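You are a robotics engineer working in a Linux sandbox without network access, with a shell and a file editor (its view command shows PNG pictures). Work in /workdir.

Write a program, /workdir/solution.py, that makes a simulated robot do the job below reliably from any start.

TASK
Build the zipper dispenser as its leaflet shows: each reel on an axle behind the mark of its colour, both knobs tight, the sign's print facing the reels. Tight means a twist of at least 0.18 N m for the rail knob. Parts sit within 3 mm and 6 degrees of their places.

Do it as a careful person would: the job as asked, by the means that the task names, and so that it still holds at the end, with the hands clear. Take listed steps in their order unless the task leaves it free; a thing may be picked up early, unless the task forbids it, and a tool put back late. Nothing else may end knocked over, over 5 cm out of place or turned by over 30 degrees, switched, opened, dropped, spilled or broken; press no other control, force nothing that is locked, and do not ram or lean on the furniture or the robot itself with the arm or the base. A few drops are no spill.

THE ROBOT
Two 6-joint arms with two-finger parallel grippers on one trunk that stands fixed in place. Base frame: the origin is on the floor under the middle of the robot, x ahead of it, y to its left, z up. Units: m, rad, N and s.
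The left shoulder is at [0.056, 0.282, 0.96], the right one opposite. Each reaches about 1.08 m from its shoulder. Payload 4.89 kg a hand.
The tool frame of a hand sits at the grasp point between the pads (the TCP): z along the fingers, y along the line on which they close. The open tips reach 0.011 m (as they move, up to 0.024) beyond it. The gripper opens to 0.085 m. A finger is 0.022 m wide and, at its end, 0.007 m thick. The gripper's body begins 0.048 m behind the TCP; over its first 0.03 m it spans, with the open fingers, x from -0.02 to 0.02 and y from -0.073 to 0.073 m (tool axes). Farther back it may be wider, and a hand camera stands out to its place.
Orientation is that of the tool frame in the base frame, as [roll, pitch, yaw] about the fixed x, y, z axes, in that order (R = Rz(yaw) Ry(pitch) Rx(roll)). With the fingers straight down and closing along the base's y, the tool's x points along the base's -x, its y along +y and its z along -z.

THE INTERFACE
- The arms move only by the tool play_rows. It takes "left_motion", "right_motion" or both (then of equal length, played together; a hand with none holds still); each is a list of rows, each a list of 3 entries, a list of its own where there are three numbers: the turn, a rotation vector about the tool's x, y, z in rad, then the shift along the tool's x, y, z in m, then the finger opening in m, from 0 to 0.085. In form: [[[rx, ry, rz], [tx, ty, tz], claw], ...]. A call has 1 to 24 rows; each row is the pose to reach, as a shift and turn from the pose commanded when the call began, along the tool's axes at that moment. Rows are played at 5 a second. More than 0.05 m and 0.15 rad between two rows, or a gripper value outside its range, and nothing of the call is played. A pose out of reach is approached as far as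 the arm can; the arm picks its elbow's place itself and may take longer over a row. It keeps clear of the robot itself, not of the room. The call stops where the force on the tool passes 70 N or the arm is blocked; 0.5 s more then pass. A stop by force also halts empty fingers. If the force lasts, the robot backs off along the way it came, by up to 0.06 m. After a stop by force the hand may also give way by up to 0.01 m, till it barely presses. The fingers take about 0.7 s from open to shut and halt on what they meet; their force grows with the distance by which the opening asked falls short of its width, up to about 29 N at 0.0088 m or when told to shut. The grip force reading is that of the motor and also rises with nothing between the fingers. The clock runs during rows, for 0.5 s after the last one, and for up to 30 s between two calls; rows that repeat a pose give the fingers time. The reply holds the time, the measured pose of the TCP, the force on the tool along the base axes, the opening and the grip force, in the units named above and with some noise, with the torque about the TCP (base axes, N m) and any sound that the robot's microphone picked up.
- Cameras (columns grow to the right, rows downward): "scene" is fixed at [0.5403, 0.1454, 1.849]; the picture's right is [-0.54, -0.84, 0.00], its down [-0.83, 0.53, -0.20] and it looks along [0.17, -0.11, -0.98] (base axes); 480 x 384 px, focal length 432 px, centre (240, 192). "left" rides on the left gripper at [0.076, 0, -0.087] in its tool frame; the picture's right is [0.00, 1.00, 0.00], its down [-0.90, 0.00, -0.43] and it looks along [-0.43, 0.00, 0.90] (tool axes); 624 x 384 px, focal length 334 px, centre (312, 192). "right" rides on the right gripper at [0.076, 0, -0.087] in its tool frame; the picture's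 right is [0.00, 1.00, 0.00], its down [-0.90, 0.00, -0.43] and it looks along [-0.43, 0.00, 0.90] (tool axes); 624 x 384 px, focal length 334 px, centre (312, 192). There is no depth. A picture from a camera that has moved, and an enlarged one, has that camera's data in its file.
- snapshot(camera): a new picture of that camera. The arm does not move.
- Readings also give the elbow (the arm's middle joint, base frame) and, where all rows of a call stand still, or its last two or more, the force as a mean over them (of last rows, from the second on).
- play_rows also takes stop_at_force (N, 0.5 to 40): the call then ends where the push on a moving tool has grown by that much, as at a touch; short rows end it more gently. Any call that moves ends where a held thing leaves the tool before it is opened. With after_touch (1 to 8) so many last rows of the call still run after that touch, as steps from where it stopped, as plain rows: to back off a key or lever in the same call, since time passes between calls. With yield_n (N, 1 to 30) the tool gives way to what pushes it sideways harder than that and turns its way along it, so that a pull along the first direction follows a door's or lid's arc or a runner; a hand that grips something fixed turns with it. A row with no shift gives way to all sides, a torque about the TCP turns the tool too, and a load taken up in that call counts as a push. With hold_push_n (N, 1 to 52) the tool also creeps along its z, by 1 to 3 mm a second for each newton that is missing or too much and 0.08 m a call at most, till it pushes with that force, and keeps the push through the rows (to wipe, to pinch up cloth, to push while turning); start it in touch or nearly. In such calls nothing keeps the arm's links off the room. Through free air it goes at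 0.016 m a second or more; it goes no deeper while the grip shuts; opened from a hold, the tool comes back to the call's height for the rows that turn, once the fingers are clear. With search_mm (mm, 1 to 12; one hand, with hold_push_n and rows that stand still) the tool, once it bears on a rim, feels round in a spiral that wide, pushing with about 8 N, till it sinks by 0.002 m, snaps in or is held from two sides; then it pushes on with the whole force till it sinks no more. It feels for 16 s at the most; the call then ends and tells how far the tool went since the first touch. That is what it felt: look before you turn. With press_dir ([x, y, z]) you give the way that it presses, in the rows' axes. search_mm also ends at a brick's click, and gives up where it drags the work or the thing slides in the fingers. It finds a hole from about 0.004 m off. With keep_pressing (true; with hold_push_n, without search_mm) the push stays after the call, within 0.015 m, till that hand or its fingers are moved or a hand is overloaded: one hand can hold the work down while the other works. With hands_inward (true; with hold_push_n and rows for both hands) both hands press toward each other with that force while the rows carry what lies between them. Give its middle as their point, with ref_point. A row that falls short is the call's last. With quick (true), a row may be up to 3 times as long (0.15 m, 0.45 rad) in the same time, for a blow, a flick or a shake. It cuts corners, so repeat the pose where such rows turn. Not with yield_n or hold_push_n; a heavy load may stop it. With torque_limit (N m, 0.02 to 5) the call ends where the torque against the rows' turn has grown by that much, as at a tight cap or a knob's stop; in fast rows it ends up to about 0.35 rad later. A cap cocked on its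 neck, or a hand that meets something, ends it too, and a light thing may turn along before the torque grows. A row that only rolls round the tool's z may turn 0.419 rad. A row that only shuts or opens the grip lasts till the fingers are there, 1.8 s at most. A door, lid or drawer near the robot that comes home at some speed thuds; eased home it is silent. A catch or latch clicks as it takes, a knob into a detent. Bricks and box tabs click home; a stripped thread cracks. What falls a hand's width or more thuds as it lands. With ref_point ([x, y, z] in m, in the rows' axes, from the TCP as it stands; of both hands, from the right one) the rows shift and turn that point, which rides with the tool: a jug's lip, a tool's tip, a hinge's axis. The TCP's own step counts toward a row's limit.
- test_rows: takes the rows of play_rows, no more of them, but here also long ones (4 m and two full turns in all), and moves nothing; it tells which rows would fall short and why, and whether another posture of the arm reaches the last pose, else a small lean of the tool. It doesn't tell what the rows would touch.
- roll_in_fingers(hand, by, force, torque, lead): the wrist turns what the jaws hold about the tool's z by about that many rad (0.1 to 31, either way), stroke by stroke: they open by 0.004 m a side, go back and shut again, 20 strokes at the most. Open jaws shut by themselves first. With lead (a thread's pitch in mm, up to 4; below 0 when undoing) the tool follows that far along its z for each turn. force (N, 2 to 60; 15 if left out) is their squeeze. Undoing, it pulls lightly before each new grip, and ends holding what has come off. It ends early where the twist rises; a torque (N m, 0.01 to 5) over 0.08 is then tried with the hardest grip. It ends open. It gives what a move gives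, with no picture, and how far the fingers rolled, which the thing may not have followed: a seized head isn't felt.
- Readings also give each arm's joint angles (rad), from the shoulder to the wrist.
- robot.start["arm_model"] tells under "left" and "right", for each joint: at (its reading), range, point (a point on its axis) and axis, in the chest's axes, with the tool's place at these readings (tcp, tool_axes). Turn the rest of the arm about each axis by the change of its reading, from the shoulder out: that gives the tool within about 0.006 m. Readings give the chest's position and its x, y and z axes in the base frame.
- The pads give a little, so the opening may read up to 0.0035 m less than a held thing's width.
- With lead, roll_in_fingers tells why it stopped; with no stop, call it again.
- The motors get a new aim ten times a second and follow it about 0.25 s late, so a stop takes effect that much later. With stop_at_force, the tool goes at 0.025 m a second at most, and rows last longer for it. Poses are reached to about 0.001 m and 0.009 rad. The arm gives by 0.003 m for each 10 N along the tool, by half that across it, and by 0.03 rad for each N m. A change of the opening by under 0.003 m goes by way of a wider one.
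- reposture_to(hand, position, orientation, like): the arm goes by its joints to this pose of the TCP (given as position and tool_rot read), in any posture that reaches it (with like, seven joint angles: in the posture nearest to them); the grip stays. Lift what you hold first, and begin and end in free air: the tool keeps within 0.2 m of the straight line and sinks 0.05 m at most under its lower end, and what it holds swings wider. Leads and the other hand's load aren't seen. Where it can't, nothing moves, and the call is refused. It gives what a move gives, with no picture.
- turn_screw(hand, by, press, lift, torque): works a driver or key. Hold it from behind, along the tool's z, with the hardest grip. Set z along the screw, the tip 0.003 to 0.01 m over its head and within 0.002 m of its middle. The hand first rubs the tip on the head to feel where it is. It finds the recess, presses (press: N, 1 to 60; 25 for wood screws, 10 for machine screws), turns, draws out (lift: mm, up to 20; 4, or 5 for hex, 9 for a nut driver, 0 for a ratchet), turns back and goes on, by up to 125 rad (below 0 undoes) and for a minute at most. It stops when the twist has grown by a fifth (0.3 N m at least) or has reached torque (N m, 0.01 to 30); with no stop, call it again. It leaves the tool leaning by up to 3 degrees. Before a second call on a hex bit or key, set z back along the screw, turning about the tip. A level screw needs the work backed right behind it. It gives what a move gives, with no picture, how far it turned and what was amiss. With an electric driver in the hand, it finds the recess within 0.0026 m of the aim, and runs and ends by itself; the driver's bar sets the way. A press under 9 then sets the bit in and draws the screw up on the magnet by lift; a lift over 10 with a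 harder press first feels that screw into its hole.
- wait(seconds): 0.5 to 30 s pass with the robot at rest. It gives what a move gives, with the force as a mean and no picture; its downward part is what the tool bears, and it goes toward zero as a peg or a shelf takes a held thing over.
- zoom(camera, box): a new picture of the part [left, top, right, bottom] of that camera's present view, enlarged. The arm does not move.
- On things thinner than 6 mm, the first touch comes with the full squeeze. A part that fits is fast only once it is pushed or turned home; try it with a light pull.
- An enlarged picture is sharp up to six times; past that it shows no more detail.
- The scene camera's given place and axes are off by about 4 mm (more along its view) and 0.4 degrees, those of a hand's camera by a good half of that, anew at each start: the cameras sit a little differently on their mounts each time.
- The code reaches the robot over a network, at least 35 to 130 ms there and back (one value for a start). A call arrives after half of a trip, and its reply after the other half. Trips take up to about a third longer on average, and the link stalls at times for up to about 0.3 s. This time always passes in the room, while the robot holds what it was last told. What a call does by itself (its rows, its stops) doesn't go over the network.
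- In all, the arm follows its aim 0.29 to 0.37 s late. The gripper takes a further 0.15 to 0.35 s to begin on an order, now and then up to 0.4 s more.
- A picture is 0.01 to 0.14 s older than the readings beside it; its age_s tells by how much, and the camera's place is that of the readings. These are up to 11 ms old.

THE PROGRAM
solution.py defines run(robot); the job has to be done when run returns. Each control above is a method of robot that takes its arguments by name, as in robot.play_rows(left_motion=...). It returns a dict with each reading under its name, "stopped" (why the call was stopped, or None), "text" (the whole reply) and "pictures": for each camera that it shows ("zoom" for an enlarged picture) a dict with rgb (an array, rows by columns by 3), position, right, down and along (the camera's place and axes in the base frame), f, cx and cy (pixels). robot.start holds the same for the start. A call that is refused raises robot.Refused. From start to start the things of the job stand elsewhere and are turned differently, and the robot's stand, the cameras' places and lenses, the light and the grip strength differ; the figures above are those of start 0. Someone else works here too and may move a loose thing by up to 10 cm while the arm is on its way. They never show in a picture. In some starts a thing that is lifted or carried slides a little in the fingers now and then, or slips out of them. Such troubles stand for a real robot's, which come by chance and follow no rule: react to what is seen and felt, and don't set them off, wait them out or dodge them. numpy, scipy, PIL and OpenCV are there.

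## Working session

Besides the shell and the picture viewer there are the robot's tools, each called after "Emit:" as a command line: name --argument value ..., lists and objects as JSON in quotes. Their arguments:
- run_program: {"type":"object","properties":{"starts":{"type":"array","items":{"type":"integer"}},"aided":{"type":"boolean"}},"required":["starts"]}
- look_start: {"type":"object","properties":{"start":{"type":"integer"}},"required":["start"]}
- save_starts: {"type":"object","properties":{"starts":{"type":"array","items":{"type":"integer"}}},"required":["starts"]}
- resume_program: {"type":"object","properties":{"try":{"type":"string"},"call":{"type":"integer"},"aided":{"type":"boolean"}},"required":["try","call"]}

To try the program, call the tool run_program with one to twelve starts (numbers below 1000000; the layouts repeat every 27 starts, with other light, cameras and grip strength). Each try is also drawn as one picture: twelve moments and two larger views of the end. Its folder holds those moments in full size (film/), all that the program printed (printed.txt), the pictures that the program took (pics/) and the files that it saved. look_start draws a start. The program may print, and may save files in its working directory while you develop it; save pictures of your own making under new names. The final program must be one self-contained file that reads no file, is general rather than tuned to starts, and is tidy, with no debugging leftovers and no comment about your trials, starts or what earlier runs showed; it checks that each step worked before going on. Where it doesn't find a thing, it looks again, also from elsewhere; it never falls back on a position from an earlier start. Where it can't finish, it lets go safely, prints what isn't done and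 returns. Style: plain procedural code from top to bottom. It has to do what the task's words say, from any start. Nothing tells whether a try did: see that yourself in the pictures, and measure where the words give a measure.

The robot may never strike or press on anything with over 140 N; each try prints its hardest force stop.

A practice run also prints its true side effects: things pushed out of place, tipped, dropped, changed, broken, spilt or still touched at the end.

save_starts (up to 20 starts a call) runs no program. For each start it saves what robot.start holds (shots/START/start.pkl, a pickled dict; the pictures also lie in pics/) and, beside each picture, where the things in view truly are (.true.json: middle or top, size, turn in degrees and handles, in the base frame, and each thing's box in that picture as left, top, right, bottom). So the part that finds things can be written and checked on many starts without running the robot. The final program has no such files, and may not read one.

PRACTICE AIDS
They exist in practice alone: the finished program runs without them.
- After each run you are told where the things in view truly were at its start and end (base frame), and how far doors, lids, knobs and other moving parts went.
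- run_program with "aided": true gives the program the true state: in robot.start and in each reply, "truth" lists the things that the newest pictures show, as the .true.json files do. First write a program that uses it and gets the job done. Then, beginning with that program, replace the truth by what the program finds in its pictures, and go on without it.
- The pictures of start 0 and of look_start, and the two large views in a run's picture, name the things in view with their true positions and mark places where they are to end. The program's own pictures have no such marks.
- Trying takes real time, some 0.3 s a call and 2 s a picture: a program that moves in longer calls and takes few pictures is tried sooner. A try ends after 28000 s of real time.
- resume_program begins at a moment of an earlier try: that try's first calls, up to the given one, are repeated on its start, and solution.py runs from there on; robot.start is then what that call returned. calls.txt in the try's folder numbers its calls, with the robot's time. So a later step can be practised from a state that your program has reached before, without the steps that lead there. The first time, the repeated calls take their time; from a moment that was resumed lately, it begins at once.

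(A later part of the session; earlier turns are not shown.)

Emit:
run_program --starts '[17,18,19,20,21]'

```text
start 17: the program ran to its end; ended at 2555 s after 1829 calls; force stops 0; side effects: none; picture: runs/030_start17/film.png
truly, at the start (base frame, m): slotted upright middle [0.979, -0.347, 0.781], turned 104.0 degrees; slotted upright middle [0.685, -0.436, 0.781], turned 85.0 degrees; slotted upright middle [0.857, -0.347, 0.79], turned 174.0 degrees; slotted upright middle [0.606, 0.027, 0.781], turned 21.0 degrees; slotted upright middle [0.756, -0.491, 0.765], turned -5.0 degrees; reel axle middle [0.653, 0.308, 0.767], turned 180.0 degrees; black zipper tape reel middle [0.744, 0.198, 0.791], turned 180.0 degrees; reel axle middle [0.653, 0.218, 0.767], turned 180.0 degrees; pink zipper tape reel middle [0.862, 0.318, 0.791], turned 180.0 degrees; reel axle middle [0.647, -0.242, 0.767], turned 180.0 degrees; teal zipper tape reel middle [0.744, 0.318, 0.791], turned 180.0 degrees; reel axle middle [0.647, -0.332, 0.767], turned 180.0 degrees; yellow zipper tape reel middle [0.862, 0.198, 0.791], turned 180.0 degrees; guide rail middle [0.657, -0.027, 0.756], turned -90.0 degrees; header sign middle [0.894, -0.297, 0.828], turned -90.0 degrees; rail knob middle [0.654, 0.153, 0.759], turned -90.0 degrees
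truly, at the end (base frame, m): slotted upright middle [0.814, -0.083, 0.796], turned 90.0 degrees; slotted upright middle [0.814, 0.028, 0.796], turned -90.0 degrees; slotted upright middle [0.814, -0.027, 0.796], turned -90.0 degrees; slotted upright middle [0.815, 0.084, 0.796], turned -90.0 degrees; slotted upright middle [0.814, -0.139, 0.796], turned 90.0 degrees; reel axle middle [0.653, 0.308, 0.767], turned 180.0 degrees; black zipper tape reel middle [0.744, 0.198, 0.791], turned 180.0 degrees; reel axle middle [0.653, 0.218, 0.767], turned 180.0 degrees; pink zipper tape reel middle [0.863, 0.318, 0.791], turned 180.0 degrees; reel axle middle [0.647, -0.242, 0.767], turned 180.0 degrees; teal zipper tape reel middle [0.745, 0.318, 0.791], turned 180.0 degrees; reel axle middle [0.647, -0.332, 0.767], turned 180.0 degrees; yellow zipper tape reel middle [0.862, 0.198, 0.791], turned 180.0 degrees; guide rail middle [0.674, -0.028, 0.757], turned -91.0 degrees; header sign middle [0.897, -0.297, 0.828], turned -90.0 degrees; rail knob middle [0.654, 0.153, 0.759], turned -90.0 degrees
Looking the bench over again: the right arm stopped on its way: out of reach
Looking the bench over again: the rail had to be pushed clear
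Looking the bench over again: the rail had to be pushed clear
Looking the bench over again: the rail had to be pushed clear
Looking the bench over again: the rail had to be pushed clear
Looking the bench over again: there is no way to the rail
Not done: rail, knob 1, knob 2, reel 1, reel 2, reel 3, reel 4, sign

start 18: the program ran to its end; ended at 1850 s after 988 calls; force stops 0; side effects: none; picture: runs/030_start18/film.png
truly, at the start (base frame, m): slotted upright middle [0.919, -0.02, 0.79], turned 21.0 degrees; slotted upright middle [0.641, -0.339, 0.781], turned 75.0 degrees; slotted upright middle [0.817, -0.315, 0.79], turned -121.0 degrees; slotted upright middle [0.601, -0.265, 0.781], turned 172.0 degrees; slotted upright middle [0.757, -0.356, 0.781], turned 178.0 degrees; reel axle middle [0.653, 0.408, 0.767], turned 180.0 degrees; black zipper tape reel middle [0.744, 0.298, 0.791], turned 180.0 degrees; reel axle middle [0.653, 0.318, 0.767], turned 180.0 degrees; pink zipper tape reel middle [0.863, 0.418, 0.791], turned 180.0 degrees; reel axle middle [0.647, -0.142, 0.767], turned 180.0 degrees; teal zipper tape reel middle [0.745, 0.418, 0.791], turned 180.0 degrees; reel axle middle [0.647, -0.232, 0.767], turned 180.0 degrees; yellow zipper tape reel middle [0.862, 0.298, 0.791], turned 180.0 degrees; guide rail middle [0.657, 0.073, 0.756], turned -90.0 degrees; header sign middle [0.894, -0.197, 0.828], turned -90.0 degrees; rail knob middle [0.639, 0.265, 0.759], turned 83.0 degrees
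truly, at the end (base frame, m): slotted upright middle [0.813, 0.129, 0.796], turned 90.0 degrees; slotted upright middle [0.813, -0.039, 0.796], turned 90.0 degrees; slotted upright middle [0.813, 0.017, 0.796], turned -90.0 degrees; slotted upright middle [0.813, 0.185, 0.796], turned 90.0 degrees; slotted upright middle [0.813, 0.073, 0.796], turned -90.0 degrees; reel axle middle [0.813, 0.156, 0.821], turned 0.0 degrees; black zipper tape reel middle [0.813, 0.156, 0.82], turned -180.0 degrees; pink zipper tape reel middle [0.814, 0.101, 0.82], turned 179.0 degrees; reel axle middle [0.814, 0.1, 0.821], turned -1.0 degrees; teal zipper tape reel middle [0.813, 0.045, 0.82], turned -180.0 degrees; reel axle middle [0.813, 0.045, 0.821], turned -180.0 degrees; yellow zipper tape reel middle [0.814, -0.011, 0.82], turned 1.0 degrees; guide rail middle [0.738, 0.072, 0.778], turned -90.0 degrees; header sign middle [0.868, 0.073, 0.831], turned -90.0 degrees; rail knob middle [0.737, 0.201, 0.795], turned 34.0 degrees; rail knob middle [0.737, -0.055, 0.795], turned -111.0 degrees
The dispenser is built.

start 19: the program ran to its end; ended at 2100 s after 1039 calls; force stops 0; side effects: none; picture: runs/030_start19/film.png
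truly, at the start (base frame, m): slotted upright middle [0.822, -0.472, 0.752], turned -67.0 degrees; slotted upright middle [0.962, -0.058, 0.762], turned -20.0 degrees; slotted upright middle [0.748, -0.367, 0.79], turned -172.0 degrees; slotted upright middle [0.717, -0.182, 0.792], turned -90.0 degrees; slotted upright middle [0.695, -0.476, 0.752], turned -71.0 degrees; reel axle middle [0.653, 0.358, 0.767], turned 180.0 degrees; black zipper tape reel middle [0.744, 0.248, 0.791], turned 180.0 degrees; reel axle middle [0.653, 0.268, 0.767], turned 180.0 degrees; pink zipper tape reel middle [0.862, 0.368, 0.791], turned 180.0 degrees; reel axle middle [0.647, -0.192, 0.767], turned 180.0 degrees; teal zipper tape reel middle [0.744, 0.368, 0.791], turned 180.0 degrees; reel axle middle [0.647, -0.282, 0.767], turned 180.0 degrees; yellow zipper tape reel middle [0.862, 0.248, 0.791], turned 180.0 degrees; guide rail middle [0.657, 0.023, 0.756], turned -90.0 degrees; header sign middle [0.894, -0.247, 0.828], turned -90.0 degrees; rail knob middle [0.654, 0.203, 0.759], turned -90.0 degrees
truly, at the end (base frame, m): slotted upright middle [0.812, -0.033, 0.796], turned 90.0 degrees; slotted upright middle [0.812, -0.088, 0.796], turned 90.0 degrees; slotted upright middle [0.813, 0.079, 0.796], turned -90.0 degrees; slotted upright middle [0.813, 0.135, 0.796], turned -90.0 degrees; slotted upright middle [0.813, 0.024, 0.796], turned 90.0 degrees; reel axle middle [0.813, 0.051, 0.821], turned 180.0 degrees; black zipper tape reel middle [0.813, 0.107, 0.82], turned -180.0 degrees; reel axle middle [0.814, 0.108, 0.821], turned -180.0 degrees; pink zipper tape reel middle [0.812, 0.051, 0.82], turned 180.0 degrees; reel axle middle [0.813, -0.004, 0.821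], turned 0.0 degrees; teal zipper tape reel middle [0.813, -0.005, 0.82], turned 180.0 degrees; reel axle middle [0.813, -0.061, 0.821], turned -1.0 degrees; yellow zipper tape reel middle [0.813, -0.061, 0.82], turned 0.0 degrees; guide rail middle [0.737, 0.024, 0.778], turned -90.0 degrees; header sign middle [0.869, 0.023, 0.831], turned -90.0 degrees; rail knob middle [0.737, 0.152, 0.795], turned -119.0 degrees
The dispenser is built.

start 20: the program ran to its end; ended at 14 s after 6 calls; force stops 0; side effects: none; picture: runs/030_start20/film.png
truly, at the start (base frame, m): slotted upright middle [0.932, 0.239, 0.781], turned -38.0 degrees; slotted upright middle [0.812, 0.322, 0.792], turned -45.0 degrees; slotted upright middle [0.938, 0.435, 0.781], turned -176.0 degrees; slotted upright middle [0.89, 0.104, 0.752], turned 148.0 degrees; slotted upright middle [0.844, 0.172, 0.79], turned 35.0 degrees; reel axle middle [0.279, 0.644, 0.767], turned -135.0 degrees; black zipper tape reel middle [0.422, 0.631, 0.791], turned -135.0 degrees; reel axle middle [0.343, 0.58, 0.767], turned -135.0 degrees; pink zipper tape reel middle [0.42, 0.799, 0.791], turned -135.0 degrees; reel axle middle [0.664, 0.251, 0.767], turned -135.0 degrees; teal zipper tape reel middle [0.337, 0.716, 0.791], turned -135.0 degrees; reel axle middle [0.728, 0.188, 0.767], turned -135.0 degrees; yellow zipper tape reel middle [0.505, 0.714, 0.791], turned -135.0 degrees; guide rail middle [0.516, 0.358, 0.752], turned -55.0 degrees; header sign middle [0.877, 0.387, 0.828], turned -45.0 degrees; rail knob middle [0.39, 0.535, 0.759], turned -45.0 degrees
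truly, at the end (base frame, m): slotted upright middle [0.932, 0.239, 0.781], turned -38.0 degrees; slotted upright middle [0.812, 0.322, 0.792], turned -45.0 degrees; slotted upright middle [0.938, 0.435, 0.781], turned -176.0 degrees; slotted upright middle [0.89, 0.104, 0.752], turned 148.0 degrees; slotted upright middle [0.844, 0.172, 0.79], turned 35.0 degrees; reel axle middle [0.279, 0.644, 0.767], turned -135.0 degrees; black zipper tape reel middle [0.422, 0.631, 0.791], turned -135.0 degrees; reel axle middle [0.343, 0.58, 0.767], turned -135.0 degrees; pink zipper tape reel middle [0.42, 0.799, 0.791], turned -135.0 degrees; reel axle middle [0.664, 0.251, 0.767], turned -135.0 degrees; teal zipper tape reel middle [0.337, 0.716, 0.791], turned -135.0 degrees; reel axle middle [0.728, 0.188, 0.767], turned -135.0 degrees; yellow zipper tape reel middle [0.505, 0.714, 0.791], turned -135.0 degrees; guide rail middle [0.516, 0.358, 0.752], turned -55.0 degrees; header sign middle [0.877, 0.387, 0.828], turned -45.0 degrees; rail knob middle [0.39, 0.535, 0.759], turned -45.0 degrees
Looking the bench over again: the left arm can't get out of the way
Looking the bench over again: the left arm can't get out of the way
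Looking the bench over again: the left arm can't get out of the way
Looking the bench over again: the left arm can't get out of the way
Looking the bench over again: the left arm can't get out of the way
The hands aren't clear: the left arm can't get out of the way
Not done: upright 1, upright 2, upright 3, upright 4, upright 5, rail, knob 1, knob 2, reel 1, reel 2, reel 3, reel 4, sign

start 21: the program ran to its end; ended at 1983 s after 1015 calls; force stops 0; side effects: none; picture: runs/030_start21/film.png
truly, at the start (base frame, m): slotted upright middle [0.693, -0.355, 0.781], turned 55.0 degrees; slotted upright middle [0.867, -0.317, 0.79], turned 168.0 degrees; slotted upright middle [0.944, -0.22, 0.781], turned -60.0 degrees; slotted upright middle [0.807, -0.357, 0.757], turned 90.0 degrees; slotted upright middle [0.717, -0.197, 0.792], turned -90.0 degrees; reel axle middle [0.653, 0.408, 0.767], turned 180.0 degrees; black zipper tape reel middle [0.744, 0.298, 0.791], turned 180.0 degrees; reel axle middle [0.653, 0.318, 0.767], turned 180.0 degrees; pink zipper tape reel middle [0.863, 0.418, 0.791], turned 180.0 degrees; reel axle middle [0.647, -0.142, 0.767], turned 180.0 degrees; teal zipper tape reel middle [0.745, 0.418, 0.791], turned 180.0 degrees; reel axle middle [0.647, -0.232, 0.767], turned 180.0 degrees; yellow zipper tape reel middle [0.862, 0.298, 0.791], turned 180.0 degrees; guide rail middle [0.642, 0.055, 0.752], turned -70.0 degrees; header sign middle [0.894, -0.197, 0.828], turned -90.0 degrees; rail knob middle [0.654, 0.253, 0.759], turned -90.0 degrees
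truly, at the end (base frame, m): slotted upright middle [0.814, 0.129, 0.796], turned 90.0 degrees; slotted upright middle [0.813, 0.073, 0.796], turned 90.0 degrees; slotted upright middle [0.813, -0.039, 0.796], turned -90.0 degrees; slotted upright middle [0.813, 0.017, 0.796], turned -90.0 degrees; slotted upright middle [0.814, 0.185, 0.796], turned -91.0 degrees; reel axle middle [0.814, 0.1, 0.821], turned 180.0 degrees; black zipper tape reel middle [0.814, 0.156, 0.82], turned 180.0 degrees; reel axle middle [0.814, 0.156, 0.821], turned 180.0 degrees; pink zipper tape reel middle [0.813, 0.1, 0.82], turned 180.0 degrees; reel axle middle [0.814, 0.045, 0.821], turned 179.0 degrees; teal zipper tape reel middle [0.814, 0.045, 0.82], turned 180.0 degrees; yellow zipper tape reel middle [0.813, -0.011, 0.82], turned 0.0 degrees; guide rail middle [0.737, 0.074, 0.778], turned -90.0 degrees; header sign middle [0.869, 0.073, 0.831], turned -90.0 degrees; rail knob middle [0.738, 0.201, 0.795], turned -108.0 degrees; rail knob middle [0.736, -0.055, 0.795], turned -94.0 degrees
The dispenser is built.
```

View /workdir/runs/030_start20/film.png

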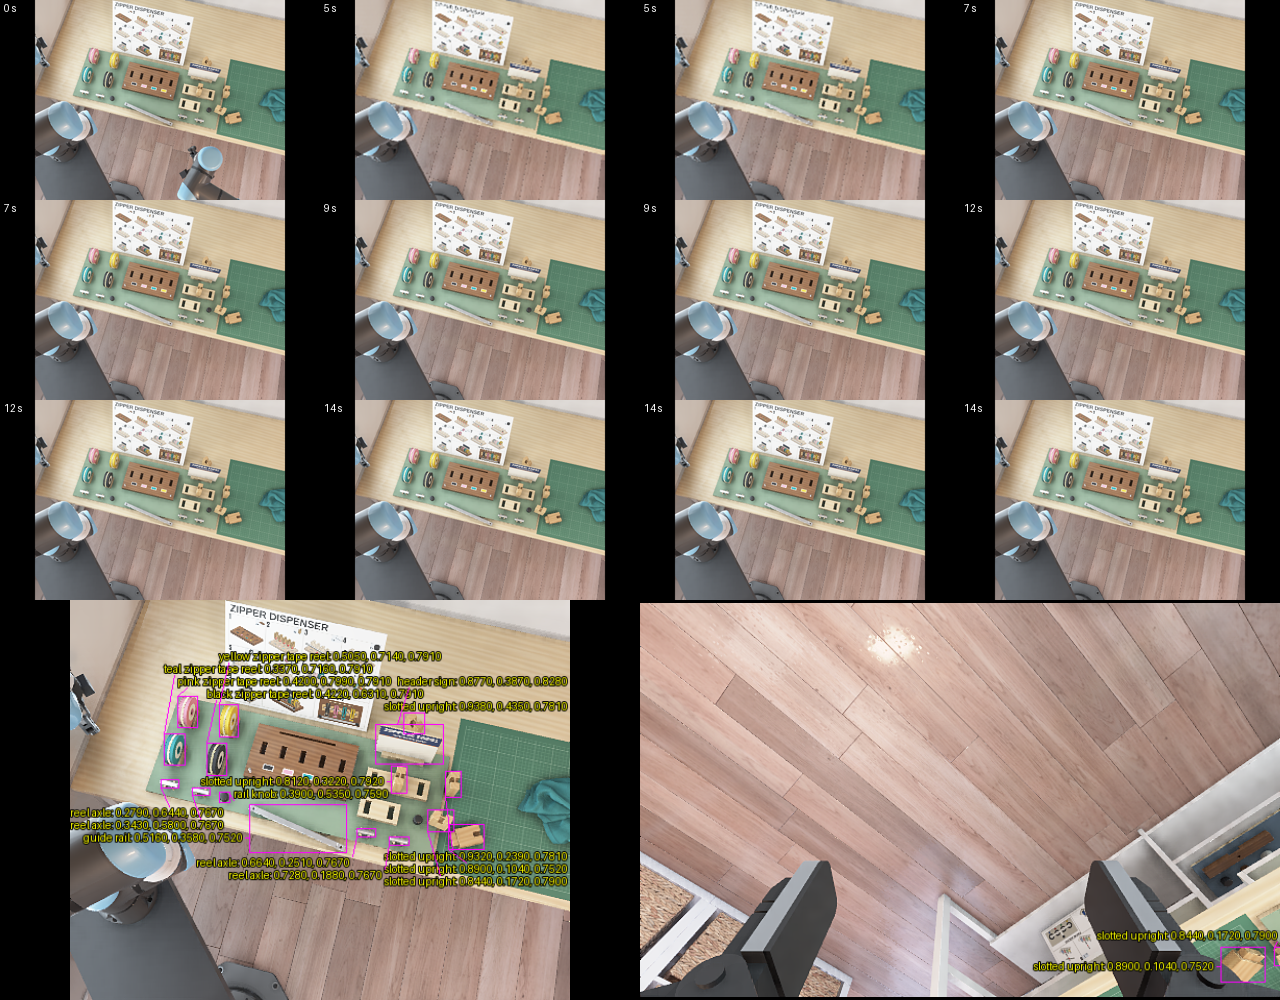

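View /workdir/runs/030_start17/film.png

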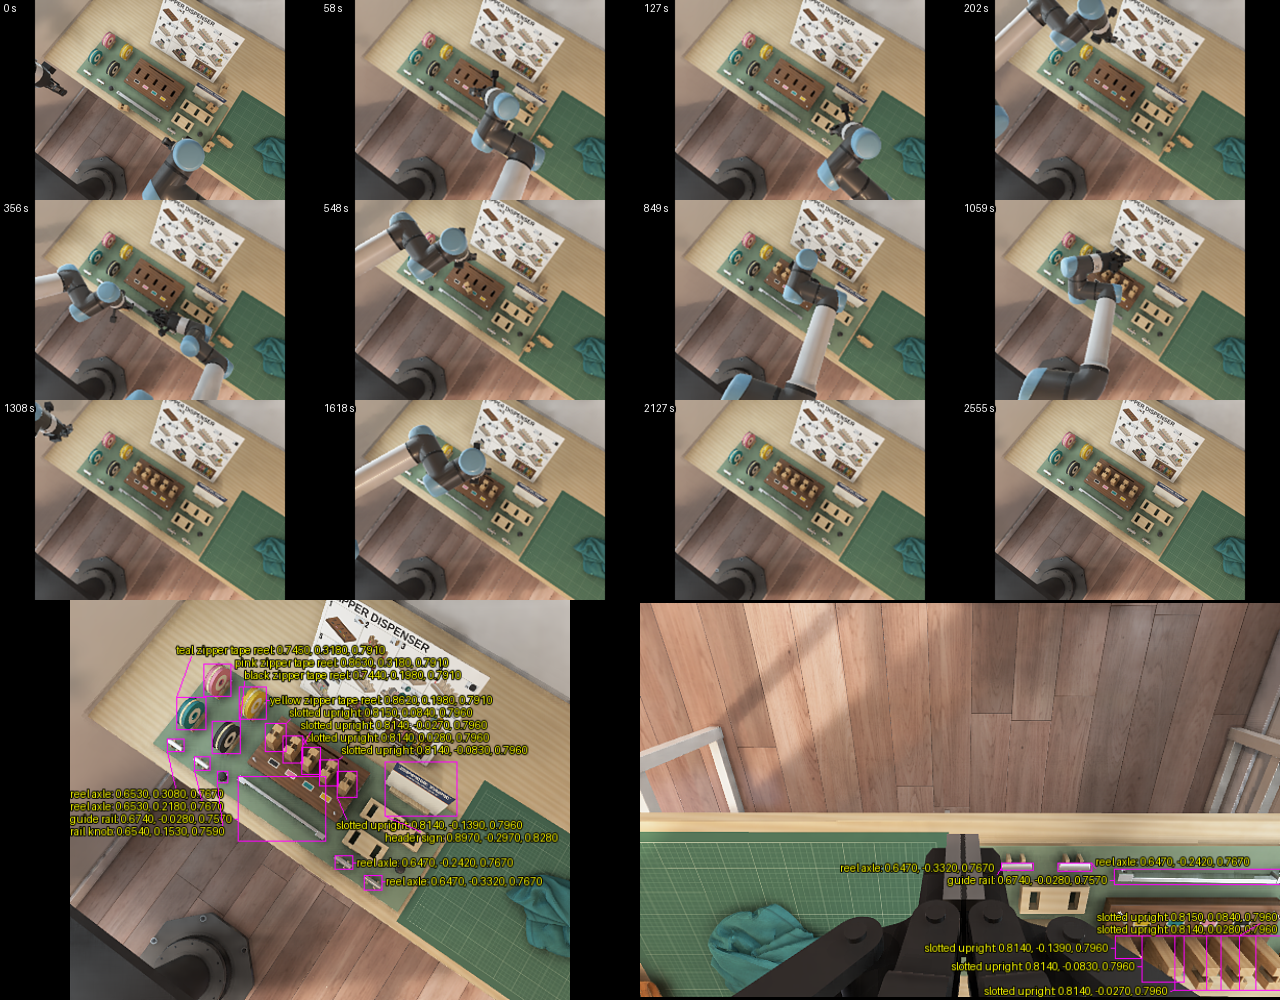

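```bash
cd /workdir && cat src/p3_motion.py
```

```text
# --------------------------------------------------------------- obstacles

GAPS = np.array([0, 2, 4, 7, 10, 15]) * MM
ARM_RADIUS, ARMS_APART = 0.07, 0.04
HAND_BALLS = np.array([(0, 0, -0.15, 0.05), (0, 0, -0.105, 0.06), (0.07, 0, -0.1, 0.035)]
                      + [(0, s * y, z, 0.04) for s in (1, -1) for y, z in ((0.035, -0.06), (0.02, -0.01))])
DOWN = turn(np.pi * EY)
PARKED = {"left": shift((0.4, 0.3, 1.12)) @ DOWN, "right": shift((0.4, -0.42, 1.12)) @ DOWN}


def tops(solids):
    """A height map of solids alone."""
    heights = np.full(MAP_CELLS[:2], -np.inf, np.float32)
    points = cell_points(heights)[..., :2]
    for at, half, is_round in solids:
        i, j = cells_of(skin([(at, half, False)], 1.0))
        window = np.s_[i.min():i.max() + 1, j.min():j.max() + 1]
        top = top_of([(at, half, is_round)], points[window].reshape(-1, 2))
        heights[window] = np.maximum(heights[window], top.reshape(heights[window].shape))
    return heights


def adopt(part):
    """Lets a part's model stand for what the map shows there; whatever stands on the base stays in the map."""
    top, clutter = tops(solids_of(part)), STATE["map"]["clutter"]
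    near, seen = cv2.dilate(top, disc(8 * MM)), clutter.copy()
    clutter[near > 0] = np.nan
    if part["kind"] == "base":
        clutter[top > 0] = np.where(seen > near + 12 * MM, seen, STATE["map"]["tray"])[top > 0]
    STATE["map"]["fringe"] |= cv2.dilate(top, disc(20 * MM)) > 0
    STATE["parts"].append(part)


def forget(part):
    STATE["parts"] = [rest for rest in STATE["parts"] if rest is not part]


def all_solids(without=()):
    return [solid for part in STATE["parts"] if not any(part is w for w in without)
            for solid in solids_of(part)]


def obstacles(without=()):
    """Height maps of all things but these parts, grown by each gap and by the arm's radius."""
    seen = STATE["map"]["clutter"]
    specks = seen - cv2.morphologyEx(np.nan_to_num(seen), cv2.MORPH_OPEN, disc(4 * MM)) > 0.012
    heights = filled(np.where(specks & STATE["map"]["fringe"], np.nan, seen))[0]
    heights = np.minimum(heights, STATE["map"]["heights"]) + STATE["map"]["unseen"]
    heights = np.maximum(heights, tops(all_solids(without))).astype(np.float32)
    return [cv2.dilate(heights, disc(gap)) + 0.75 * gap for gap in (*GAPS, ARM_RADIUS)]


@functools.lru_cache(None)
def hand_points(opening_mm):
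    solids = hand_solids(opening_mm * MM)
    points = np.vstack([skin(solids[:12], 0.008), skin(solids[12:], 0.013)])
    return points[gap_to(solids, points) > -2 * MM].astype(np.float32)


def balls(hand, poses):
    """Spheres that cover an arm: middles for each tool pose, and radii."""
    links = arm_shape(hand, arm_joints(hand, poses)[0])[1]
    radii = np.r_[np.full(links.shape[-2], ARM_RADIUS), HAND_BALLS[:, 3]]
    return np.concatenate([links, place(poses, HAND_BALLS[:, :3])], -2), radii


def arms_apart(hand, poses, beside):
    """The distance between the arms, for each pose of one hand and all these poses of the other."""
    (ours, radii), (theirs, _) = balls(hand, poses), balls(other(hand), np.array(beside))
    apart = np.linalg.norm(ours[..., None, None, :] - theirs, axis=-1) - radii[:, None, None] - radii
    return apart.min((-1, -2, -3))


def clearance(hand, poses, opening, field, beside, load=np.zeros((0, 3)), apart=ARMS_APART, spare=0):
    """The gap that hand and load keep at each tool pose, while the other hand is at the poses beside.

    It is -1 where hand or load lack room, -2 where the arm's links do, and -3 out of reach or at the other arm.
    The links are to keep spare room to the left, ahead and below.
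    """
    flat = poses.reshape(-1, 4, 4)
    q, reached = arm_joints(hand, flat)
    gaps = np.where(reached, GAPS[-1], -3.0)
    points = np.vstack([hand_points(round(opening / MM)), load]).astype(np.float32)
    for chunk in np.array_split(np.nonzero(reached)[0], reached.sum() // 300 + 1):
        cloud = place(flat[chunk].astype(np.float32), points)
        owner, cloud = np.repeat(chunk, len(points)), cloud.reshape(-1, 3)
        for level in range(len(GAPS))[::-1]:
            close = cloud[:, 2] < field[level][cells_of(cloud)]
            owner, cloud = owner[close], cloud[close]
            gaps[owner] = GAPS[level - 1] if level else -1
        links = arm_shape(hand, q[chunk])[1]
        links = np.hstack([links, links + spare * (EX + EY - EZ)])
        gaps[chunk[np.any(links[..., 2] < field[-1][cells_of(links)], 1)]] = -2
        gaps[chunk[arms_apart(hand, flat[chunk], beside) < apart]] = -3
    return gaps.reshape(poses.shape[:-2])


# ------------------------------------------------------------------ motion

MOTOR_STEP = np.repeat([0.7 * MM, 0.0053], 3)
JOINT_LEVERS = np.array([0.8, 0.8, 0.5, 0.3, 0.26, 0.1])


class Trouble(Exception):
    """A step went wrong.  Before the next try the part that it names is looked at, or else the whole bench."""

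    def __init__(self, text, part=None):
        super().__init__(text)
        self.part = part


def other(hand):
    return HANDS[1 - HANDS.index(hand)]


def call(name, **arguments):
    reply = getattr(STATE["robot"], name)(**arguments)
    STATE["readings"].update(reply)
    for hand, part in STATE["held"].items():
        part["pose"] = tool(hand) @ part["grip"]
    return reply


def reading(hand, name):
    return np.array(STATE["readings"][f"{hand}_{name}"], float)


def tool(hand):
    return pose(Rotation.from_euler("xyz", reading(hand, "tool_rot")).as_matrix(), reading(hand, "position"))


def motion(hand, poses):
    """The rows that take a hand through poses, as an argument of a call."""
    steps = inv(STATE["aim"][hand]) @ poses
    return {f"{hand}_motion": [[spin.tolist(), step.tolist(), float(STATE["claw"][hand])]
                               for spin, step in zip(turn_vector(steps), steps[:, :3, 3])]}


def is_in_reach(hand, poses):
    """Whether the robot itself finds that it can follow a path, as far as that stays within half a turn."""
    poses = np.array(poses)[np.maximum.accumulate(angle(np.array(poses), STATE["aim"][hand])) < 2.9]
    some = poses[np.linspace(len(poses) - 1, 0, min(len(poses), 24)).astype(int)[::-1]]
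    return "fall short" not in call("test_rows", **motion(hand, some))["text"]


def play(hand, poses, **options):
    """Moves a hand through poses; tells why it stopped short, if it did."""
    for first in range(0, len(poses), 22):
        batch = np.array(poses[first:first + 22])
        reply = call("play_rows", **motion(hand, batch), **options)
        stopped = reply["stopped"] or ("out of reach" if "out of reach" in reply["text"] else None)
        STATE["aim"][hand] = batch[distance(batch, tool(hand)).argmin() if stopped else -1]
        # Rows count from the commanded pose, which lies within a motor step of the measured one.
        for either in HANDS if stopped else [hand]:
            aim, now = STATE["aim"][either], tool(either)
            off = np.r_[(aim - now)[:3, 3], turn_vector(aim @ inv(now))]
            STATE["aim"][either] = nudged(now, 0.85 * np.clip(off, -MOTOR_STEP, MOTOR_STEP), now[:3, 3])
        if stopped:
            return stopped
    return None


def set_claw(hand, opening):
    STATE["claw"][hand] = min(opening, WIDEST)
    play(hand, [STATE["aim"][hand]] * 3)
    return float(reading(hand, "grip_width"))


def eased(length, spin, stride):
    """Shares of a way, from 0 to 1, that start and end gently."""
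    count = int(np.ceil(max(length / stride, spin / (3 * stride), 1)))
    t = np.cumsum([0, 0.35, 0.7] + [1] * (count - 2) + [0.7, 0.35] if count > 1 else [0, 1.0])
    return t[:, None] / t[-1]


def glide(A, B, stride, long_way=False):
    """Poses along the line from A to B; the closing line's slope changes evenly."""
    a, b = (Rotation.from_matrix((T @ DOWN)[:3, :3]).as_euler("ZXY") for T in (A, B))
    change = (b - a + np.pi) % (2 * np.pi) - np.pi
    change[0] -= long_way * np.sign(change[0]) * 2 * np.pi
    spin = np.hypot(np.hypot(change[0], change[2]), change[1]) + 0.5 * min(abs(change[0]), abs(change[2]))
    t = eased(distance(A, B), spin, stride)
    poses = np.tile(np.eye(4), (len(t), 1, 1))
    poses[:, :3, :3] = Rotation.from_euler("ZXY", a + t * change).as_matrix()
    poses[:, :3, 3] = A[:3, 3] + t * (B - A)[:3, 3]
    return poses @ DOWN


def swing(hand, A, B, stride):
    """Poses from A to B as all joints turn evenly."""
    a, b = arm_joints(hand, np.array([A, B]))[0]
    poses = arm_shape(hand, np.linspace(a, b, 21))[0]
    t = eased(20 * distance(poses[1:], poses[:-1]).max(), 20 * angle(poses[1:], poses[:-1]).max(), stride)
    return arm_shape(hand, a + t * (b - a))[0]


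def ways_up(T):
    """Directions that lead from a pose into the open: straight up, back along the fingers, aslant."""
    return np.array([EZ, -T[:3, 2]] + [EZ + lean * spot(turn(heading * EZ), -EX) for lean in (0.3, 1.0)
                                       for heading in np.radians((0, 45, -45, 90, -90, 135, -135, 180))])


def gauge(hand, field):
    """A function that gives a hand's clearance at poses, with its present load and the other hand where it is."""
    part, beside = STATE["held"].get(hand), [tool(other(hand))]
    load = skin(moved(part["grip"], MODELS[part["kind"]]["solids"]), 0.008) if part else np.zeros((0, 3))
    width = part["width"] if part else max(STATE["claw"][hand], float(reading(hand, "grip_width")))
    return functools.partial(clearance, hand, opening=width, field=field, beside=beside, load=load,
                             apart=min(ARMS_APART, arms_apart(hand, tool(hand), beside)) - 0.005)


def wander(hand, start, goal, gap_at, margin):
    """Poses between which even swings lead from start to goal; None if none are found.

    Trees of postures grow from both ends till they meet.  A held part is not tipped far, least of all a reel's bore.
    """
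    ends, chance, part = np.array([start, goal]), STATE["chance"], STATE["held"].get(hand)
    level, leeway = (part["grip"][:3, 2], 0.15) if part and part["kind"] == "reel" else (EY, 0.3 if part else 1)
    steepest = np.abs(ends[:, 2, :3] @ level).max() + leeway

    def advance(a, b):
        q = np.linspace(a, b, int(np.linalg.norm((b - a) * JOINT_LEVERS) / 0.01) + 2)
        poses = arm_shape(hand, q)[0]
        blocked = (gap_at(poses) < margin) | (np.abs(poses[:, 2, :3] @ level) > steepest)
        return q[max(blocked.argmax() - 2, 0)] if blocked.any() else b

    def grow(tree, toward):
        path = min(tree, key=lambda path: np.linalg.norm((path[-1] - toward) * JOINT_LEVERS))
        tree.append(path + [advance(path[-1], toward)])
        return tree[-1]

    trees = [[[q]] for q in arm_joints(hand, ends)[0]]
    for n in range(300):
        own, rest = trees[n % 2], trees[1 - n % 2]
        step = chance.normal(size=6) * chance.choice((0.02, 0.05, 0.12)) / JOINT_LEVERS
        ours = grow(own, np.clip(own[chance.integers(len(own))][-1] + step, *JOINT_RANGE.T))
        theirs = grow(rest, ours[-1])
        if np.allclose(ours[-1], theirs[-1]):
            path, kept = (ours + theirs[-2::-1])[::(-1) ** n], [0]
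            while kept[-1] < len(path) - 1:
                kept.append(next((m for m in range(len(path) - 1, kept[-1], -1)
                                  if np.allclose(advance(path[kept[-1]], path[m]), path[m])), kept[-1] + 1))
            return list(arm_shape(hand, np.array(path)[kept])[0])
    return None


def route(hand, goal, gap_at, margin, roundabout=False):
    """The poses of a path up, across and down that keeps a margin; None if there is none.

    Near its ends the path may be as tight as these are.
    """
    def is_free(poses, least):
        return (np.abs(np.diff(arm_joints(hand, poses)[0], axis=0)).max() < 0.3
                and all(gap_at(some).min() >= least for some in (poses[1::6], poses[1:])))

    def legs_from(T):
        least = min(gap_at(T), 4 * MM if margin > 4 * MM else 0)
        for height in (0, 0.015, 0.03, 0.05, 0.08, 0.12, 0.17):
            ends = np.array([shift(height * way) @ T for way in ways_up(T)])
            free = (end for end in ends[gap_at(ends) >= margin] if is_free(glide(T, end, 0.012), least))
            yield from ((height, end) for end in itertools.islice(free, 1))

    def across(A, B):
        if roundabout:
            stops = wander(hand, A, B, gap_at, margin) or []
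            return [swing(hand, a, b, stride) for a, b in zip(stops, stops[1:])]
        return next(([way(A, B, stride)] for way in ways if is_free(way(A, B, 0.012), margin)), [])

    start, stride, ways = tool(hand), 0.035, [glide, functools.partial(glide, long_way=True)]
    if hand not in STATE["held"]:
        stride, ways = 0.045, ways + [functools.partial(swing, hand)]
    pairs = itertools.product(legs_from(start), legs_from(goal)) if gap_at(goal) >= -1 else ()
    for (h1, A), (h2, B) in sorted(pairs, key=lambda pair: pair[0][0] + pair[1][0])[:1 if roundabout else None]:
        legs = across(A, B)
        if legs:
            legs = [glide(start, A, stride)] * (h1 > 0) + legs + [glide(B, goal, stride)] * (h2 > 0)
            poses = [T for leg in legs for T in [*leg[1:], leg[-1]]]
            return poses if is_in_reach(hand, poses) else None
    return None


def travel(hand, goal, field=None):
    """Takes a hand to a pose through free air, warily if that pose is tight; False if no path is found."""
    field = field or obstacles([STATE["held"].get(hand)])
    poses = route(hand, goal, gauge(hand, field), 10 * MM)
    if poses is None and other(hand) not in STATE["held"] and goal is not PARKED[hand]:
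        park(other(hand))
    gap_at = gauge(hand, field)
    for margin, roundabout in itertools.product((10 * MM, 4 * MM), (False, True)):
        poses = poses or route(hand, goal, gap_at, margin, roundabout)
    if poses is None:
        return False
    stopped = play(hand, poses) if gap_at(goal) >= 0 else play(hand, poses, stop_at_force=8)
    if stopped:
        raise Trouble(f"the {hand} arm stopped on its way: {stopped}")
    return True


def is_parked(hand):
    return distance(tool(hand), PARKED[hand]) < 0.01 and angle(tool(hand), PARKED[hand]) < 0.1


def park(hand):
    if not is_parked(hand) and not travel(hand, PARKED[hand]):
        raise Trouble(f"the {hand} arm can't get out of the way", STATE["held"].get(other(hand)))


def go_straight(hand, goal, stride=0.02, **options):
    return play(hand, [*glide(STATE["aim"][hand], goal, stride)[1:], goal], **options)


def settle(hand, goal):
    """Brings a hand that is near a pose exactly there."""
    stopped = go_straight(hand, goal, 0.004, stop_at_force=8)
    if stopped:
        raise Trouble(f"the {hand} arm stopped: {stopped}")


# ----------------------------------------------------------------- looking

def picture(hand, point=None, width=None):
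    """A view by a hand's camera, enlarged to show that width (m) round a point."""
    if point is None:
        shot = call("snapshot", camera=hand)["pictures"][hand]
    else:
        lens = {"pose": tool(hand) @ CAMERA @ STATE["mount"][hand], "K": STATE["lens"][hand]["K"]}
        whole = np.array(STATE["lens"][hand]["rgb"].shape[1::-1], float)
        wanted = width * lens["K"][0, 0] / spot(inv(lens["pose"]), point)[2]
        size = whole * np.clip(wanted / whole[0], 1 / 6, 0.95)
        corner = np.clip(project(lens, point) - size / 2, 0, whole - size)
        shot = call("zoom", camera=hand, box=np.r_[corner, corner + size].tolist())["pictures"]["zoom"]
    opening = float(reading(hand, "grip_width"))
    blockers = moved(tool(hand), finger_solids(opening))
    blockers += moved(tool(other(hand)), hand_solids(float(reading(other(hand), "grip_width"))))
    return make_view(shot, hand, blockers, opening)


def poses_that_show(eyes, point, dip=0.2):
    """For each camera place, 24 tool poses that show a point above the fingers."""
    rolls = np.array([turn(a * EZ) @ turn(-dip * EX) @ inv(CAMERA) for a in np.arange(24) * np.pi / 12])
    return np.array([frame(point - eye, EX, eye) @ rolls for eye in eyes])


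def strain(q):
    """A cost for postures near the arm's limits, in which its readings are less exact."""
    return np.interp(q[..., 2], (0.2, 0.5, 0.75), (2, 0.5, 0)) + np.maximum(np.abs(q[..., 4] - np.pi / 2) - 0.7, 0)


def go_to_best(hand, poses, costs, beside=None, roll=None):
    """Moves a hand to the cheapest of these poses that is free; False if none is."""
    field = obstacles([STATE["held"].get(hand)])
    beside = beside or [PARKED[other(hand)]]
    q = arm_joints(hand, poses)[0]
    now = arm_joints(hand, tool(hand))[0]
    now[5] = now[5] if roll is None else roll
    costs = (costs + 0.2 * np.abs(q - now).sum(-1) + strain(q)).ravel()
    poses = poses.reshape(-1, 4, 4)
    free = np.nonzero(clearance(hand, poses, STATE["claw"][hand], field, beside) >= GAPS[-1])[0]
    return any(travel(hand, poses[n], field) for n in free[np.argsort(costs[free])][:4])


def look(hand, points, width, without=(), earlier=(), slant=0.6, busy=None):
    """A view of points from where they show well, apart from earlier views; None if there is none.

    without holds the parts on which the points lie; a flat one isn't looked at edge-on.
    busy holds the poses of the other hand, if that is to stay where it is.
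    """
    if not busy and other(hand) not in STATE["held"]:
        park(other(hand))
    middle = points.mean(0)
    tilt, around = (a.ravel() for a in np.meshgrid((0.25, 0.5, 0.75, 1.0, 1.2), np.arange(16) * np.pi / 8))
    ways = np.c_[np.sin(tilt) * np.cos(around), np.sin(tilt) * np.sin(around), np.cos(tilt)]
    eyes = middle + max(0.24, 1.15 * np.ptp(points, axis=0).max()) * ways
    sight = points[:, None] + np.geomspace(0.03, 0.9, 40)[:, None] * (eyes[:, None] - points)[:, :, None]
    hidden = np.any(sight[..., 2] < obstacles([*without, *STATE["held"].values()])[0][cells_of(sight)], -1)
    if busy:
        blockers = moved(busy[0], hand_solids(float(reading(other(hand), "grip_width"))))
        hidden |= np.array([np.isfinite(first_hit(blockers, points, eye)) for eye in eyes])
    costs = 4 * hidden.mean(1) + 1.5 * np.abs(tilt - slant)
    for part in (part for part in without if "face" in model_of(part)):
        costs += 5 * np.maximum(0.5 - np.abs(ways @ part["pose"][:3, :3] @ model_of(part)["face"]), 0)
    for view in earlier:
        costs += 3 * (ways @ unit(view["pose"][:3, 3] - middle)) ** 2
    if go_to_best(hand, poses_that_show(eyes, middle), costs[:, None], busy):
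        return picture(hand, middle, width)
    return None


def nearer_hand(point):
    return min(HANDS, key=lambda hand: np.linalg.norm(spot(MIRROR[hand], SHOULDER) - point))
```

```bash
cd /workdir && cat src/p4_survey.py; cat runs/030_start20/calls.txt
```

```text
# --------------------------------------------------------------- surveying

COUNTS = {"sign": 1, "reel": 4, "rail": 1, "upright": 5, "axle": 4, "knob": 2}
# How well a fit has to be borne out; the racks' edges are much like an upright's.
CREDIBLE = collections.defaultdict(lambda: 0.49, upright=0.56)
CERTAIN = 0.57
# How far from its seat a part may seem (mm); the height of a black knob shows poorly.
SEATED = {"upright": 2.8, "rail": 2.8, "knob": 4.5, "reel": 2.8, "sign": 2.2}


def blank_map(base):
    """Until the bench is mapped, the arms keep high above it and the left one keeps in."""
    STATE["corner"] = base + MAP_CORNER
    heights = np.full(MAP_CELLS[:2], base[2] + 0.145, np.float32)
    x, y, _ = np.moveaxis(cell_points(heights), -1, 0)
    unseen = np.clip(2 * (x - base[0] - 0.2), 0, 0.11) + 2.0 * (y > 0.14 - SHOULDER[1])
    STATE["map"], STATE["parts"] = {"heights": heights, "clutter": heights, "unseen": unseen, "fringe": False}, []


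def views_from_above():
    """Wide views of the bench from high up, for when the base hasn't been seen."""
    views = [make_view(call("snapshot", camera="scene")["pictures"]["scene"], "scene")]
    for hand in HANDS:
        for y in STATE["chance"].uniform(-0.1, 0.1) + np.array([-0.3, -0.05]):
            eye, middle = spot(MIRROR[hand], (0.55, y, 1.25)), spot(MIRROR[hand], (0.8, y, 0.75))
            if go_to_best(hand, poses_that_show([eye], middle), 0):
                views.append(picture(hand))
        park(hand)
    return views


def find_base():
    """Locates the base, calibrates the cameras on it from close by, and reads its colour marks."""
    score, T = search_base(views_from_above() if "map" in STATE else list(STATE["lens"].values()))
    middle = T[:3, 3] if score > 0.3 else np.array([0.8, 0, 0.86])
    blank_map(middle)
    if score <= 0.3:
        raise Trouble("the base is not to be seen")
    own = {hand: [] for hand in HANDS}
    for hand in HANDS:
        STATE["mount"][hand] = np.eye(4)
        for eye, roll in (((-0.2, -0.05, 0.28), 0), ((-0.05, -0.2, 0.28), -1.5), ((-0.02, -0.05, 0.33), -2.8),
                          ((-0.12, -0.12, 0.3), 1.5), ((0, -0.1, 0.32), 2.8), ((-0.2, 0.08, 0.28), 0.5)):
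            eyes = middle + np.outer((1, 1.15), spot(MIRROR[hand], eye))
            if go_to_best(hand, poses_that_show(eyes, middle), np.array([[0], [0.2]]), roll=roll):
                own[hand].append(picture(hand, middle, 0.42))
        park(hand)
    if min(map(len, own.values())) < 2:
        raise Trouble("the base can't be looked at from close by")
    views = own["left"] + own["right"]
    base = {"kind": "base", "pose": search_base(views)[1], "model": dict(MODELS["base"])}
    left, right = (calibrate(hand, own[hand], base) for hand in HANDS)
    if min(left["support"], right["support"]) < 0.6 or distance(left["pose"], right["pose"]) > 5 * MM:
        raise Trouble("the base doesn't show clearly")
    STATE["base"] = dict(base, pose=shift((right["pose"] - left["pose"])[:3, 3] / 2) @ left["pose"])
    STATE["white"] = {hand: white_in(own[hand]) for hand in HANDS}
    field = np.array([(x, y, 0) for x in (-2, 0, 2) for y in (-8, -4, 0, 4, 8)]) * MM
    STATE["hues"] = {mark: hue(colour_at(views, place(on_base(mark), field))) for mark in MARKS}


def sweep(hand, rows):
    """Pictures from a grid over the bench, its rows running out as far as the arm reaches."""
    base, field, views = STATE["base"]["pose"][:3, 3], obstacles(), []
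    for n, y in enumerate(rows):
        def poses_at(x):
            return poses_that_show([base + (x, y, 0.35)], base + (0.85 * x, y, 0))

        reached = [x for x in np.arange(-0.225, 0.251, 0.025) if np.any(
            clearance(hand, poses_at(x), 0, field, [PARKED[other(hand)]]) >= GAPS[-1])]
        if reached:
            count = int(np.ceil((reached[-1] - reached[0]) / 0.101)) + 1
            for x in np.linspace(reached[0], reached[-1], count)[::(-1) ** n]:
                # Neighbouring pictures overlap best where the camera keeps one heading.
                if go_to_best(hand, poses_at(x), -4 * poses_at(x)[..., :3, 0] @ (EX + EY)):
                    views.append(picture(hand))
    park(hand)
    return views


def riders():
    """The placed parts that aren't fast on the base."""
    return {step: part for step, part in STATE["placed"].items() if part["kind"] in ("reel", "sign")}


def follow(anchor, views, others, guess, least=0):
    """Moves a part that was pushed along the bench by least or more to where the views show it; False if they don't."""
    seen = refit(dict(anchor, pose=guess), views, others, (0.003, 0.003, 1e-4, 1e-4, 1e-4, 0.015))
    away, turned = offness(seen, anchor["pose"])
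    if seen["support"] > 0.45 and away + 0.1 * turned >= least:
        anchor["pose"] = seen["pose"]
        for part in riders().values():
            part["pose"] = STATE["base"]["pose"] @ part["seat"]
    return seen["support"] > 0.45


def against(anchor, views, others):
    """Views with their cameras' poses set by a part, once that has been followed."""
    follow(anchor, views, others, anchor["pose"], 2.5 * MM)
    return [on_anchor(view, anchor, others) for view in views]


def follow_base(views):
    """Finds the base again in views from above."""
    base = STATE["base"]
    for moved_far in (False, True):
        guess = search_base(views)[1] if moved_far else base["pose"]
        guess = shift((base["pose"] - guess)[2, 3] * EZ) @ guess
        on_top = [solid for part in riders().values() for solid in solids_of(dict(part, pose=guess @ part["seat"]))]
        near = nearest_views(views, guess[:3, 3], 8)
        if near and follow(base, near, on_top, guess):
            return
    raise Trouble("the base is not to be seen")


def close_views(part, count, earlier=()):
    """Views of a part from several sides."""
    hand, points = nearer_hand(middle_of(part)), skin(solids_of(part), 0.012)
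    points = points[points[:, 2] >= middle_of(part)[2]]
    points = points[::len(points) // 60 + 1]
    width, views = 0.05 + 1.7 * np.ptp(points, axis=0).max(), list(earlier)
    for _ in range(count):
        view = look(hand, points, width, [part], views) or look(other(hand), points, width, [part], views)
        views += [view] if view else []
    return views


def levelled(part, views, others):
    """The best fit of a knob or rail that rests on a face, since their lean and roll show poorly."""
    along = part["pose"][:3, 1] if part["kind"] == "rail" else EY
    level = frame(np.cross(np.cross(along, EZ), along), np.cross(along, EZ), middle_of(part))
    slack = (0.003,) * 3 + ((0.02, 0.005, 0.02) if part["kind"] == "rail" else (1e-4,) * 3)
    rests = [level @ turn(np.radians(roll) * EY) @ shift(-0.01 * EZ)
             for roll in range(0, 360, 90 if part["kind"] == "rail" else 180)]
    fits = [refit(dict(part, pose=T), views, others, slack, level) for T in rests]
    return max(fits, key=lambda p: p["support"] + 0.03 * p["pose"][2, 2])


def end_for_end(knob):
    return dict(knob, pose=knob["pose"] @ shift(0.02 * EZ) @ turn(np.pi * EX))


def rival_fits(part, views, others, slack):
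    """Fits that begin at several leans of a sign, or at several shifts of an axle along its length."""
    changes = {"sign": [turn(lean * EY) for lean in np.linspace(-0.12, 0.12, 13)],
               "axle": [shift(z * EZ) for z in np.linspace(-0.012, 0.012, 7)]}.get(part["kind"], ())
    return [fit(dict(part, pose=part["pose"] @ change), views, 2.5 * MM, others, slack, part["pose"])
            for change in changes]


def best_fit(part, views, others):
    """A loose part's pose in close views."""
    starts = [part, end_for_end(part)] if part["kind"] == "knob" else [part]
    fits = [refit(start, views, others, (0.004,) * 3 + (0.1,) * 3, good=0.7) for start in starts]
    best = best_of(fits + rival_fits(part, views, others, (0.002,) * 3 + (0.02,) * 3), views, others)
    best = improve(best, views, others, 0.7, 40)
    if part["kind"] in ("knob", "rail"):
        level = max((levelled(start, views, others) for start in (part, best)), key=lambda p: p["support"])
        return level if level["support"] > best["support"] - 0.1 else best
    return best


def is_buried(part, others):
    """Whether a fit puts much of a part inside other solids or the bench."""
    points = skin(solids_of(part), 0.005)
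    depths = np.minimum(gap_to(others, points), points[:, 2] - STATE["map"]["bench"])
    return np.mean(depths < -3 * MM) > 0.3


def inspect(part):
    """Fits a part to close views; False if it isn't there."""
    views, others = [], all_solids([part])
    for count, enough in ((2, 0.64), (1, CREDIBLE[part["kind"]])):
        views = close_views(part, count, views)
        best = best_fit(part, views, others) if views else {"support": 0}
        if best["support"] >= enough and not is_buried(best, others):
            part.update(best, views=views)
            return True
    STATE["refuted"].append((part["kind"], middle_of(part)))
    return False


def against_base(views):
    return against(STATE["base"], views, all_solids([STATE["base"]]))


def is_seated(part, views):
    """Whether a part sits at its seat on the base, as these views show or else closer ones."""
    for closer in (False, True):
        views = against_base(close_views(part, 3)) if closer else views
        part["pose"], others = STATE["base"]["pose"] @ part["seat"], all_solids([part])
        if views:
            fits = [refit(part, views, others, (0.003,) * 3 + (0.02,) * 3, part["pose"])]
            seen = max(fits + rival_fits(part, views, others, (0.001,) * 3 + (0.01,) * 3), key=lambda p: p["support"])
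            away = np.linalg.norm(middle_of(seen) - middle_of(part))
            if seen["support"] > 0.42 and away < SEATED[part["kind"]] * MM and offness(seen, part["pose"])[1] < 0.08:
                return True
    return False


def check_placed(views):
    """Strikes off the parts that no longer sit in their places."""
    for step, part in riders().items():
        if not is_seated(part, nearest_views(views, middle_of(part), 8)):
            del STATE["placed"][step]
            forget(part)


def find_loose_parts():
    """Looks in the map for the parts that aren't placed, lying in the usual ways or else oddly."""
    STATE["doubtful"] = []
    for odd, (kind, count) in itertools.product((False, True), COUNTS.items()):
        used = [part["kind"] for part in STATE["placed"].values()]
        count -= len(loose_parts(kind)) + used.count("reel" if kind == "axle" else kind)
        found = search_parts(kind, count + 2, STATE["parts"], odd) if count > 0 else []
        for rank, part in enumerate(found):
            refuted = any(k == kind and np.linalg.norm(at - middle_of(part)) < 0.01 for k, at in STATE["refuted"])
            if rank < count and part["support"] > CREDIBLE[kind] and not refuted:
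                adopt(part)
            else:
                STATE["doubtful"].append(part)
    STATE["doubtful"].sort(key=lambda part: -part["support"] - 0.3 * part["likeness"])


def survey():
    """Maps the bench and finds the parts."""
    blank_map(STATE["base"]["pose"][:3, 3])
    for hand in HANDS:
        set_claw(hand, 0)
    rows = np.arange(-0.54, 0.46, 0.09) + STATE["chance"].uniform(-0.02, 0.02)
    views = sweep("right", rows[:7]) + sweep("left", rows[6:])
    follow_base(views)
    STATE["map"] = make_map(views)
    for part in [STATE["base"], *riders().values()]:
        adopt(part)
    check_placed(views)
    find_loose_parts()


def loose_parts(kind):
    placed = STATE["placed"].values()
    return [part for part in STATE["parts"] if part["kind"] == kind and not any(part is p for p in placed)]


def lies_on_base(part):
    return np.all(np.abs(spot(inv(STATE["base"]["pose"]), middle_of(part))[:2]) < (0.09, 0.155))


def confirmed_doubts(kind, wanted=bool):
    """Looks closely at the likeliest doubtful finds of a kind, and gives those that are real."""
    for part in [part for part in STATE["doubtful"] if part["kind"] == kind and wanted(part)][:3]:
        STATE["doubtful"] = [rest for rest in STATE["doubtful"] if rest is not part]
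        if gap_to(all_solids(), middle_of(part)) > 0 and inspect(part):
            adopt(part)
            yield part
1 2.0 s test_rows
2 5.4 s play_rows
3 6.8 s snapshot
4 9.2 s snapshot
5 11.6 s snapshot
6 13.8 s snapshot
```

Emit:
save_starts --starts '[20,22,23,24,25,26,47,17]'

```text
shots/20: start.pkl, pics/000_scene.true.json, pics/000_right.true.json, pics/000_left.true.json
shots/22: start.pkl, pics/000_scene.true.json, pics/000_right.true.json, pics/000_left.true.json
shots/23: start.pkl, pics/000_scene.true.json, pics/000_right.true.json, pics/000_left.true.json
shots/24: start.pkl, pics/000_scene.true.json, pics/000_right.true.json, pics/000_left.true.json
shots/25: start.pkl, pics/000_scene.true.json, pics/000_right.true.json, pics/000_left.true.json
shots/26: start.pkl, pics/000_scene.true.json, pics/000_right.true.json, pics/000_left.true.json
shots/47: start.pkl, pics/000_scene.true.json, pics/000_right.true.json, pics/000_left.true.json
shots/17: start.pkl, pics/000_scene.true.json, pics/000_right.true.json, pics/000_left.true.json
```

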